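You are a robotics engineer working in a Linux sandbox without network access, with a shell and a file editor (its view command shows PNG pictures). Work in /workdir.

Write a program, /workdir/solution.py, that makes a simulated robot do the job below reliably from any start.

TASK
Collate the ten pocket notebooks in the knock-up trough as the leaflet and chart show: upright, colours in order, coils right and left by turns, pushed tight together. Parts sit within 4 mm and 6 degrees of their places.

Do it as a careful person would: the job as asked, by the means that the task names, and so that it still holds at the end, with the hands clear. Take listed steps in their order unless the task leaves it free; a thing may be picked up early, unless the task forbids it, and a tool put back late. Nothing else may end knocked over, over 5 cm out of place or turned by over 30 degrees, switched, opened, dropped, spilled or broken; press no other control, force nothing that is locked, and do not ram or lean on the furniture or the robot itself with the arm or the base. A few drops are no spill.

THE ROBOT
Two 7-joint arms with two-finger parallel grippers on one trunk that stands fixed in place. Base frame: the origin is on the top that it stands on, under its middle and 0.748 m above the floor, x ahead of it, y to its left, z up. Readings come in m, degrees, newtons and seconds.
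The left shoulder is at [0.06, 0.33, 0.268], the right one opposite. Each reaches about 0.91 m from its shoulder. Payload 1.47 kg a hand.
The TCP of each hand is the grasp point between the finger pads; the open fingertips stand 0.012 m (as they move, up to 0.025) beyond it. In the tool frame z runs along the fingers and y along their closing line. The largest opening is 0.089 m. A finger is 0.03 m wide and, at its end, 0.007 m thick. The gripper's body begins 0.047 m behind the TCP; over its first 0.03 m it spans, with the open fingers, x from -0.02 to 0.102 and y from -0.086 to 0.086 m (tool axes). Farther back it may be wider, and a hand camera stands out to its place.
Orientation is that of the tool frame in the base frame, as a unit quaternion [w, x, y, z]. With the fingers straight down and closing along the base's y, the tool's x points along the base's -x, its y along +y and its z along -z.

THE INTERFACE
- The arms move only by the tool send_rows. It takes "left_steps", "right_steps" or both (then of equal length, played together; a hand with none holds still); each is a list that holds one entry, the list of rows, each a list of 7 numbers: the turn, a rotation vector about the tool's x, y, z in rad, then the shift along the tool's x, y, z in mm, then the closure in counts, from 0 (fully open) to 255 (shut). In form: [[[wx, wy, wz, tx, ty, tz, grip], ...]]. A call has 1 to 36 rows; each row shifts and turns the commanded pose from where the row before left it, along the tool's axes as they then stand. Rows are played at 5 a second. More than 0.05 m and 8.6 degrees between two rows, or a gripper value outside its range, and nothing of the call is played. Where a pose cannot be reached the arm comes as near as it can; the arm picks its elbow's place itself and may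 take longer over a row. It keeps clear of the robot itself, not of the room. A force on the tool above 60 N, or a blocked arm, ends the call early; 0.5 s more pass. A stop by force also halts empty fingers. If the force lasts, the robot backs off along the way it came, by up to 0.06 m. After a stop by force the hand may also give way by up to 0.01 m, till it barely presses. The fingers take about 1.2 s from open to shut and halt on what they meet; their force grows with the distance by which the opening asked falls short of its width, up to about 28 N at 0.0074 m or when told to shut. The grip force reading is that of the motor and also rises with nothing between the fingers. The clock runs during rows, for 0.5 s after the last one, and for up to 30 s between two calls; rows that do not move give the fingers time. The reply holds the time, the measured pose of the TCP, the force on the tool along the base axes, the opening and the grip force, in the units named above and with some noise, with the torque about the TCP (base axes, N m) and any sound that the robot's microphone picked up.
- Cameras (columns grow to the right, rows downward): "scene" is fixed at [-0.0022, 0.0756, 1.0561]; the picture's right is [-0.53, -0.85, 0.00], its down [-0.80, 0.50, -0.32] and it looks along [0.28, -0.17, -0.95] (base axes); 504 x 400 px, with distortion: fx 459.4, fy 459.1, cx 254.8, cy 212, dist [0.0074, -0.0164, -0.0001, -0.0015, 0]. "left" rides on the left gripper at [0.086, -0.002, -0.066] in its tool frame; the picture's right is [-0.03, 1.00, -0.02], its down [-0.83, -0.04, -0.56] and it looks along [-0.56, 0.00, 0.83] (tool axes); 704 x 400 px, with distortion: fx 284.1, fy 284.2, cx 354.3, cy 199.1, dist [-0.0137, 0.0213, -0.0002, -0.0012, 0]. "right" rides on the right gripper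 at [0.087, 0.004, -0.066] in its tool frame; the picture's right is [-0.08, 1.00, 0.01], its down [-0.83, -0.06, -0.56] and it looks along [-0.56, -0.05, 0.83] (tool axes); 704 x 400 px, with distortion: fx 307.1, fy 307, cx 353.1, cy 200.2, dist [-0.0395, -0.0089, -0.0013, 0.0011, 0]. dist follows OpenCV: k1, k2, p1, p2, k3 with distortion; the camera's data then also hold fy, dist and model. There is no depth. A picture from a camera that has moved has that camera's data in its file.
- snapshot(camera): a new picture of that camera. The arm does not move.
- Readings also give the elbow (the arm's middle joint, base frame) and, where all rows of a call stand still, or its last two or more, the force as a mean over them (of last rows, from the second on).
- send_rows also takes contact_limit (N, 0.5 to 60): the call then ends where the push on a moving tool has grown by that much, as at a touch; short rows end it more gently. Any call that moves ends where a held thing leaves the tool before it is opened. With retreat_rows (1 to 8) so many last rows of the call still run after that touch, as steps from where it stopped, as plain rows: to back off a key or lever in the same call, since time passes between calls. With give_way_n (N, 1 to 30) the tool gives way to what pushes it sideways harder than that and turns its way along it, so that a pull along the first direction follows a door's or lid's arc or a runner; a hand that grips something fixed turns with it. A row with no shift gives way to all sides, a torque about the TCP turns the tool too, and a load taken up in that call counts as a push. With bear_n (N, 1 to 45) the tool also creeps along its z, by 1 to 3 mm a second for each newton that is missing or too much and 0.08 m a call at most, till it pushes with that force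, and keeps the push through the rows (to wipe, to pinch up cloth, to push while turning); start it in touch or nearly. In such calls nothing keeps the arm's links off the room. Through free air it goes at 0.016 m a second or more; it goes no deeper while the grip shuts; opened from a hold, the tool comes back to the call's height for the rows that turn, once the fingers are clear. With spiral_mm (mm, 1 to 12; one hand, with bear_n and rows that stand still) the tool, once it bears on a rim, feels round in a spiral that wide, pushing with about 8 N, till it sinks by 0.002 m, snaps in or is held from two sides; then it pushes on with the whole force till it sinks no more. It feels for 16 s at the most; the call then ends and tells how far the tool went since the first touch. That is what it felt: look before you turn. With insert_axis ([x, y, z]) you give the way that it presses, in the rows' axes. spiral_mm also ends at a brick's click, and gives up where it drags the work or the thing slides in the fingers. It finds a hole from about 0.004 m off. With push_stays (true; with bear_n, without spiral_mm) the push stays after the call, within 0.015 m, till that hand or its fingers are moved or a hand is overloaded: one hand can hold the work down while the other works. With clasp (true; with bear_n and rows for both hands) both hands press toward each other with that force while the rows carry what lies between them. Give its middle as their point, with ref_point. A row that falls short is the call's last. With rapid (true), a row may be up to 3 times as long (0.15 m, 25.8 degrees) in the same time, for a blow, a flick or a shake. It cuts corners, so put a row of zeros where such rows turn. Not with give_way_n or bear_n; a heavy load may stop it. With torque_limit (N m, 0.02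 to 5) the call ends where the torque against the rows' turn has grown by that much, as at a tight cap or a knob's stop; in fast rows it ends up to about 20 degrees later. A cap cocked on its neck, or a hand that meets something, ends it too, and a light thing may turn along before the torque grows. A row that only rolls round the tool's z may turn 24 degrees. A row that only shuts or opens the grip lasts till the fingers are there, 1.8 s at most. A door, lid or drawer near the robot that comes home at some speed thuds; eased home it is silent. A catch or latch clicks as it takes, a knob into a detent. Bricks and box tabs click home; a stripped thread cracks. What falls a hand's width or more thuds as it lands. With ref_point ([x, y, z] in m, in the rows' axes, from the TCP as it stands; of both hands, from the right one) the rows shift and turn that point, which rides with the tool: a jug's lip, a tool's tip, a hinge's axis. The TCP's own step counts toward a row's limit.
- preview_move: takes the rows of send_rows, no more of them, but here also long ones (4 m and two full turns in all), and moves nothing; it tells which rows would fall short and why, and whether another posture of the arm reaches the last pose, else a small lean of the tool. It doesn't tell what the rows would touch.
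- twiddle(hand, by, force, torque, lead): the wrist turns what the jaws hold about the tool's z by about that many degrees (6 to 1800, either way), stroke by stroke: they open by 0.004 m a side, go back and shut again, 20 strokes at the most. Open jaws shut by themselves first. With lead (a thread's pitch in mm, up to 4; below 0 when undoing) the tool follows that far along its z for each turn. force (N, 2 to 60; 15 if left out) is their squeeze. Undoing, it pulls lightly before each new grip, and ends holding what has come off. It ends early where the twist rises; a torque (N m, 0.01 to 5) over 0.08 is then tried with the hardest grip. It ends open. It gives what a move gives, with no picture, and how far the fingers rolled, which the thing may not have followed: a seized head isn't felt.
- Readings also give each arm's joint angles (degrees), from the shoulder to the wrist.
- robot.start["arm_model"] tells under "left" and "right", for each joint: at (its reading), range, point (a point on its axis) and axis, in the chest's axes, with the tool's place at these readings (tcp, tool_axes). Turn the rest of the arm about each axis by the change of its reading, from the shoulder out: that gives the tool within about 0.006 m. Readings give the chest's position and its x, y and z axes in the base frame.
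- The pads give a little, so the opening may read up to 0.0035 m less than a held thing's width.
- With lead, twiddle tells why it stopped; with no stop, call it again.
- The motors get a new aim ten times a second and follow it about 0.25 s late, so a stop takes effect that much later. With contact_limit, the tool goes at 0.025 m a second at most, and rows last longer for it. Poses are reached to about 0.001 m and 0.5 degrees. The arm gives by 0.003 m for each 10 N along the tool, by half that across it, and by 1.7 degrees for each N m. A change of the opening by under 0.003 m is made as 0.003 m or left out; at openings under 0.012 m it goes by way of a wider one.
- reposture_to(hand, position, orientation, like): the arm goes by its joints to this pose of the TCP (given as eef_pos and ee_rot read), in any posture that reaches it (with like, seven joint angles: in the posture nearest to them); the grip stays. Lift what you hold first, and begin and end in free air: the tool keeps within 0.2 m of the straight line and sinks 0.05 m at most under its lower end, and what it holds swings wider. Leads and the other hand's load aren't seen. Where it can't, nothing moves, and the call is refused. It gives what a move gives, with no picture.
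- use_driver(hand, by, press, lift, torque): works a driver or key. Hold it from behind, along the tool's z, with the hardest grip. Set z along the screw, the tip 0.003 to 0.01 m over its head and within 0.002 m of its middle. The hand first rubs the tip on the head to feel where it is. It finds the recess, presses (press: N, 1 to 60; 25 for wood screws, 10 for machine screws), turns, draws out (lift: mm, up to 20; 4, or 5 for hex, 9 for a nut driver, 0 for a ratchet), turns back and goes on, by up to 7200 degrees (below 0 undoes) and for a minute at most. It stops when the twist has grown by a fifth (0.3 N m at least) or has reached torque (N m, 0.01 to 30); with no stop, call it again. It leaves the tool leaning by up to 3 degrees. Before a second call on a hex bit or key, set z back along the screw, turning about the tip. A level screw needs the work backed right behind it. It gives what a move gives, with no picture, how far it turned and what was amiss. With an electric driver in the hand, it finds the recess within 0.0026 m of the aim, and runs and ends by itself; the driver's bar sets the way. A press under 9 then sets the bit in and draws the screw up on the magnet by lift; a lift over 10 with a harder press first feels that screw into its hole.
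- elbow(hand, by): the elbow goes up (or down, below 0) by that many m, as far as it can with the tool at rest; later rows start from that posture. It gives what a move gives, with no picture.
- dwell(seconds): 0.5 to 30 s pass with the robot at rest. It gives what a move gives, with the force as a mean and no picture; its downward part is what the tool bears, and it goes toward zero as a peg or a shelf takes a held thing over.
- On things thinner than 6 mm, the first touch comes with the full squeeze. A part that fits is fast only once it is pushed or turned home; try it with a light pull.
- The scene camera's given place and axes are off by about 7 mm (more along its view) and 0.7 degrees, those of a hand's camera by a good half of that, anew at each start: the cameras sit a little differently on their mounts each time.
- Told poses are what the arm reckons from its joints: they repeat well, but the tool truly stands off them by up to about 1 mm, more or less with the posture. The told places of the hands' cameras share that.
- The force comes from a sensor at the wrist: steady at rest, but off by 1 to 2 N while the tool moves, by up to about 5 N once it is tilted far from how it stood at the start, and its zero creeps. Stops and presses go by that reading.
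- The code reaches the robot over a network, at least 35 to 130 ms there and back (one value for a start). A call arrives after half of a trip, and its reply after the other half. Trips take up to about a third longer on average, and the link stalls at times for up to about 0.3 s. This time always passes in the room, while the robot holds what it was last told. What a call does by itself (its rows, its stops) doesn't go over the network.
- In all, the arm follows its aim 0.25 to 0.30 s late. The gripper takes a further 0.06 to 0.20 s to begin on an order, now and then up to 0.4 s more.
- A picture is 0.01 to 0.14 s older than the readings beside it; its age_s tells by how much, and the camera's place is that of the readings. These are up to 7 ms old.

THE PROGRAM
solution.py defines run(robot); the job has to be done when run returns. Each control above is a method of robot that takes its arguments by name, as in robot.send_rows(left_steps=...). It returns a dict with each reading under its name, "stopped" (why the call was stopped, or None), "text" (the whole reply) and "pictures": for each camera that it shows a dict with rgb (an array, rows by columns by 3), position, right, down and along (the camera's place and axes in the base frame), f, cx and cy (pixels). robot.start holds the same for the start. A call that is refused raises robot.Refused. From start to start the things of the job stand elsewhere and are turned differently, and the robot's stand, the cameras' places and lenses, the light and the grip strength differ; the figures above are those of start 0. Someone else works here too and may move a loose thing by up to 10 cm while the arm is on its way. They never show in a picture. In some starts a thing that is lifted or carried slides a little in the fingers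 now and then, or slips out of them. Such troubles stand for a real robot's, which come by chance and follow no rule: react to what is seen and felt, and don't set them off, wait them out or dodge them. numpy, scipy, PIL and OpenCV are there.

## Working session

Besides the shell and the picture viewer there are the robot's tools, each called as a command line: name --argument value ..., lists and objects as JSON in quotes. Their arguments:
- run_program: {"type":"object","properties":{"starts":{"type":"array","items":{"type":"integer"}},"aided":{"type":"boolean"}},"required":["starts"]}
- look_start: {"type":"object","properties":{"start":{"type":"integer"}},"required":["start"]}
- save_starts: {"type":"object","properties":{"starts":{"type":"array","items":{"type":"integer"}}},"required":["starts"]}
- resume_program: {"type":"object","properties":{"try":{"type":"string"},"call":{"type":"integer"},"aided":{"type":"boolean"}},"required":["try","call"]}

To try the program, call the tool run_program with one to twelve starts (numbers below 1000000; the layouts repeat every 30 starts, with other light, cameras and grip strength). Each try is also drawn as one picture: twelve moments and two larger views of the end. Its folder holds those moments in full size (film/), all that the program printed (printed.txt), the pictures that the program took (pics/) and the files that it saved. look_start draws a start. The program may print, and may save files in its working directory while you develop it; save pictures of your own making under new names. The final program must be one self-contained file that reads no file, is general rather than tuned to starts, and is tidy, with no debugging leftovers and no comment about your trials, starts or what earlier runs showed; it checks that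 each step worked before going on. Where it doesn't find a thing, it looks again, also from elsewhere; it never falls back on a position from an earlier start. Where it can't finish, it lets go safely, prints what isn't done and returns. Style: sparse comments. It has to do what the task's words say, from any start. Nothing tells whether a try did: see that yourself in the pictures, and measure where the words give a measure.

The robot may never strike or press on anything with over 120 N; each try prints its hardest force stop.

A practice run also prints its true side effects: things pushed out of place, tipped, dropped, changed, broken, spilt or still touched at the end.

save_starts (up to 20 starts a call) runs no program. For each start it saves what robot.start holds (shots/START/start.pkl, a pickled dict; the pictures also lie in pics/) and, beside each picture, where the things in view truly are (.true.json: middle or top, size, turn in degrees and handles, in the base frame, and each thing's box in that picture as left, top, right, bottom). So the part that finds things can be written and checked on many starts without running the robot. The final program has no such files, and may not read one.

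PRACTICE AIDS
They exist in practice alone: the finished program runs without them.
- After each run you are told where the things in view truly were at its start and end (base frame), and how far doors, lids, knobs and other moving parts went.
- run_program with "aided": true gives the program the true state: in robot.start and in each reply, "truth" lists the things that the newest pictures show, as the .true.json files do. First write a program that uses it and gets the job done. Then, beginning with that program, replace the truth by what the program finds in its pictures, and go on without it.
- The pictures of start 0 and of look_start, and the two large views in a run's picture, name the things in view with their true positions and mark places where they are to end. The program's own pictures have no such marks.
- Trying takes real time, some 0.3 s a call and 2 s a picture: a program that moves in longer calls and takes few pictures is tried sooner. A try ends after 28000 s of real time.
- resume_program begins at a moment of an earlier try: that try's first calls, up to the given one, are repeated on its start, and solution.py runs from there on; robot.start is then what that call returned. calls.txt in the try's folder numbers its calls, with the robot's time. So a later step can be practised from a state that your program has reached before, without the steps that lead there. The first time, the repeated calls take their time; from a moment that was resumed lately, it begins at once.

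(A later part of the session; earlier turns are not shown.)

View /tmp/ends_047.png

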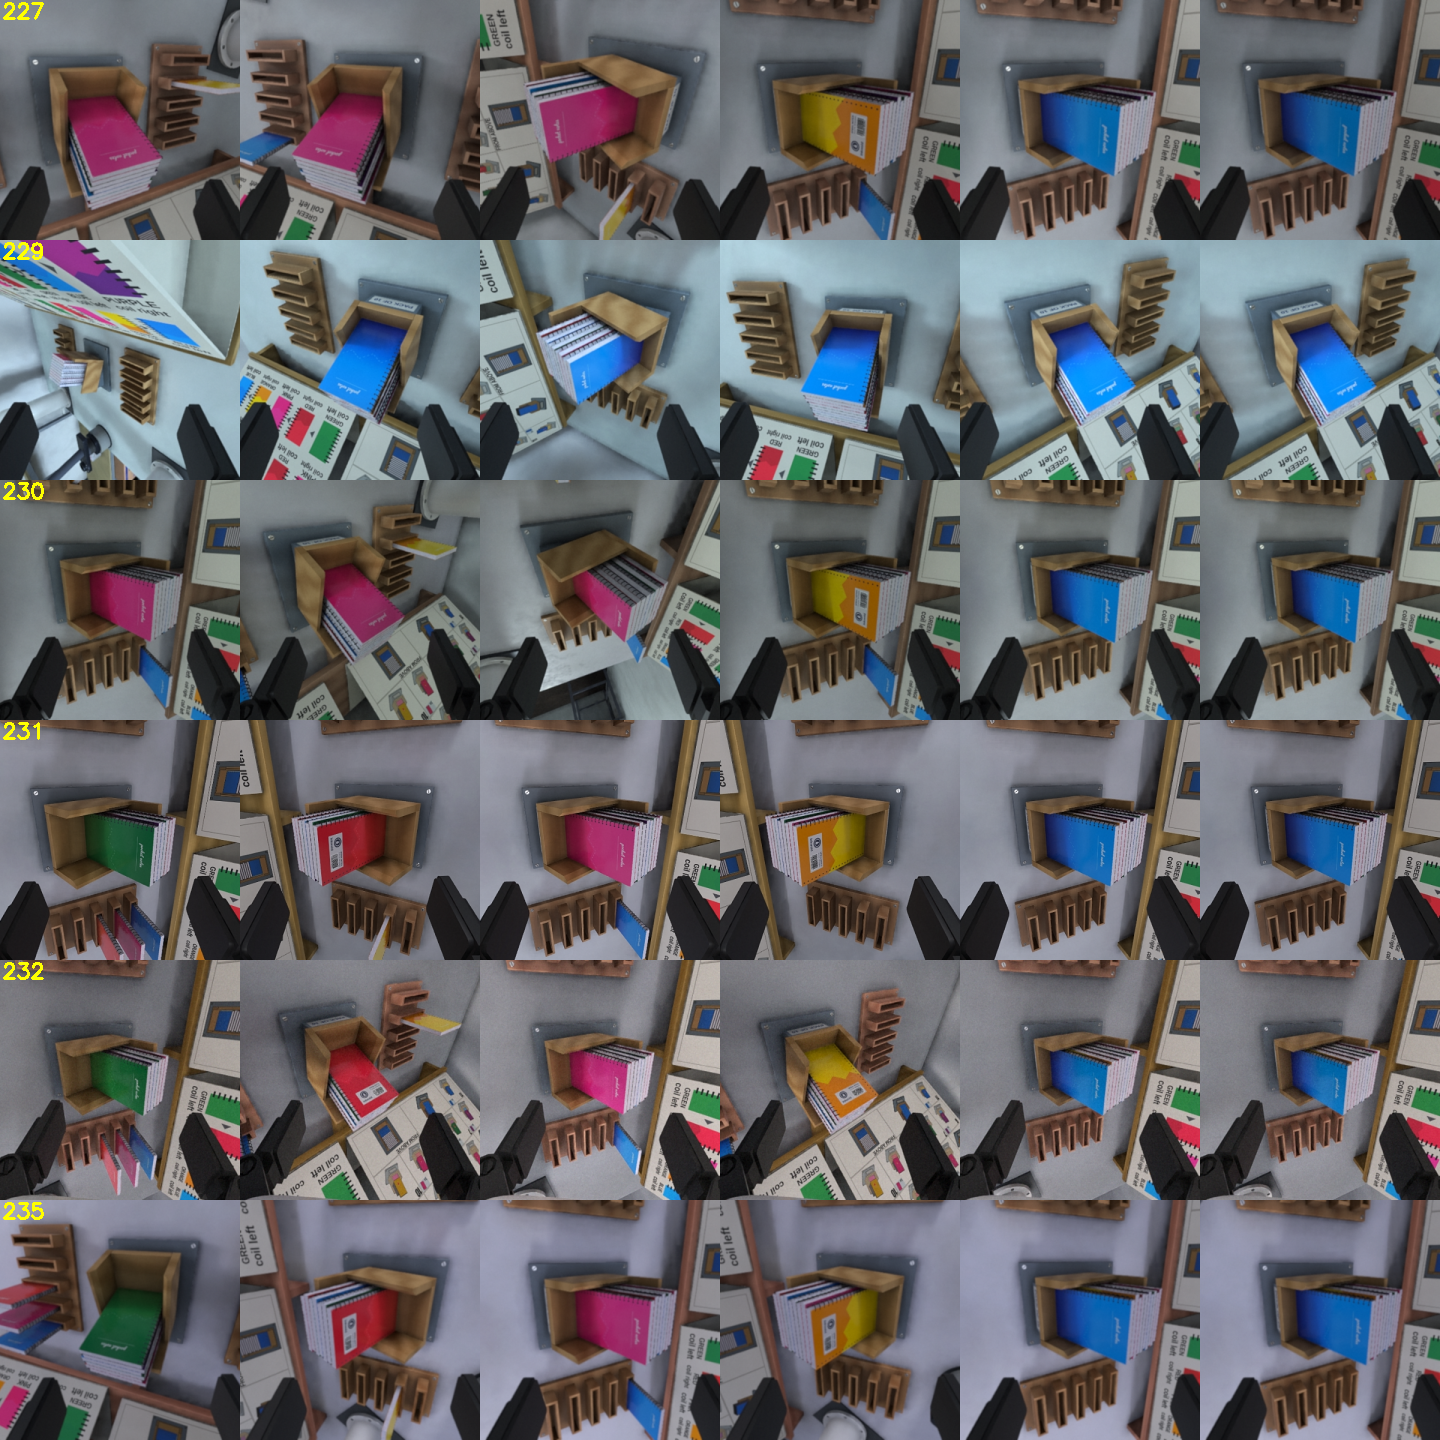

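View /workdir/runs/047_start229/film.png

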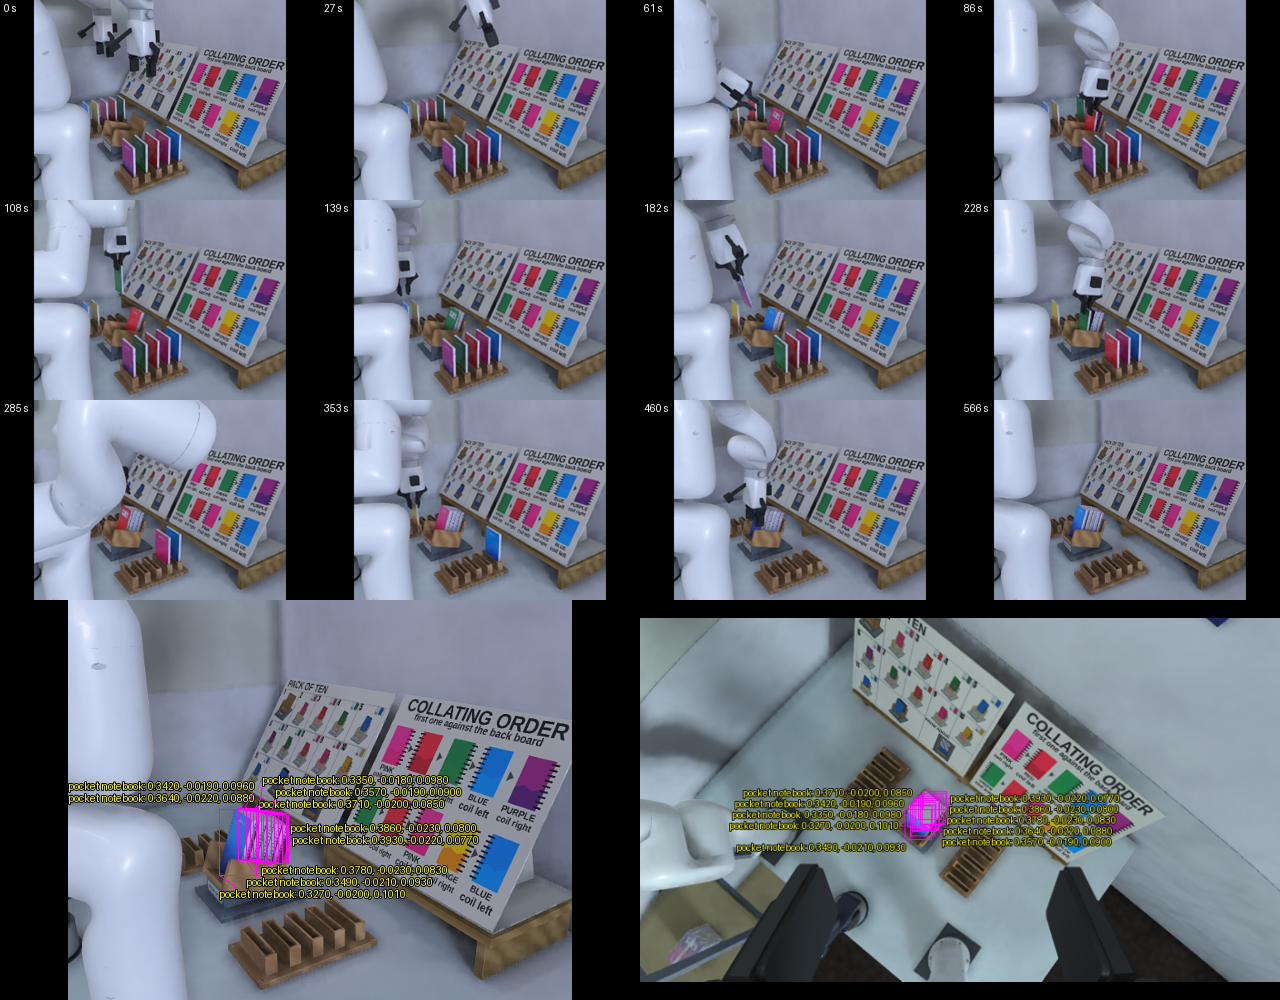

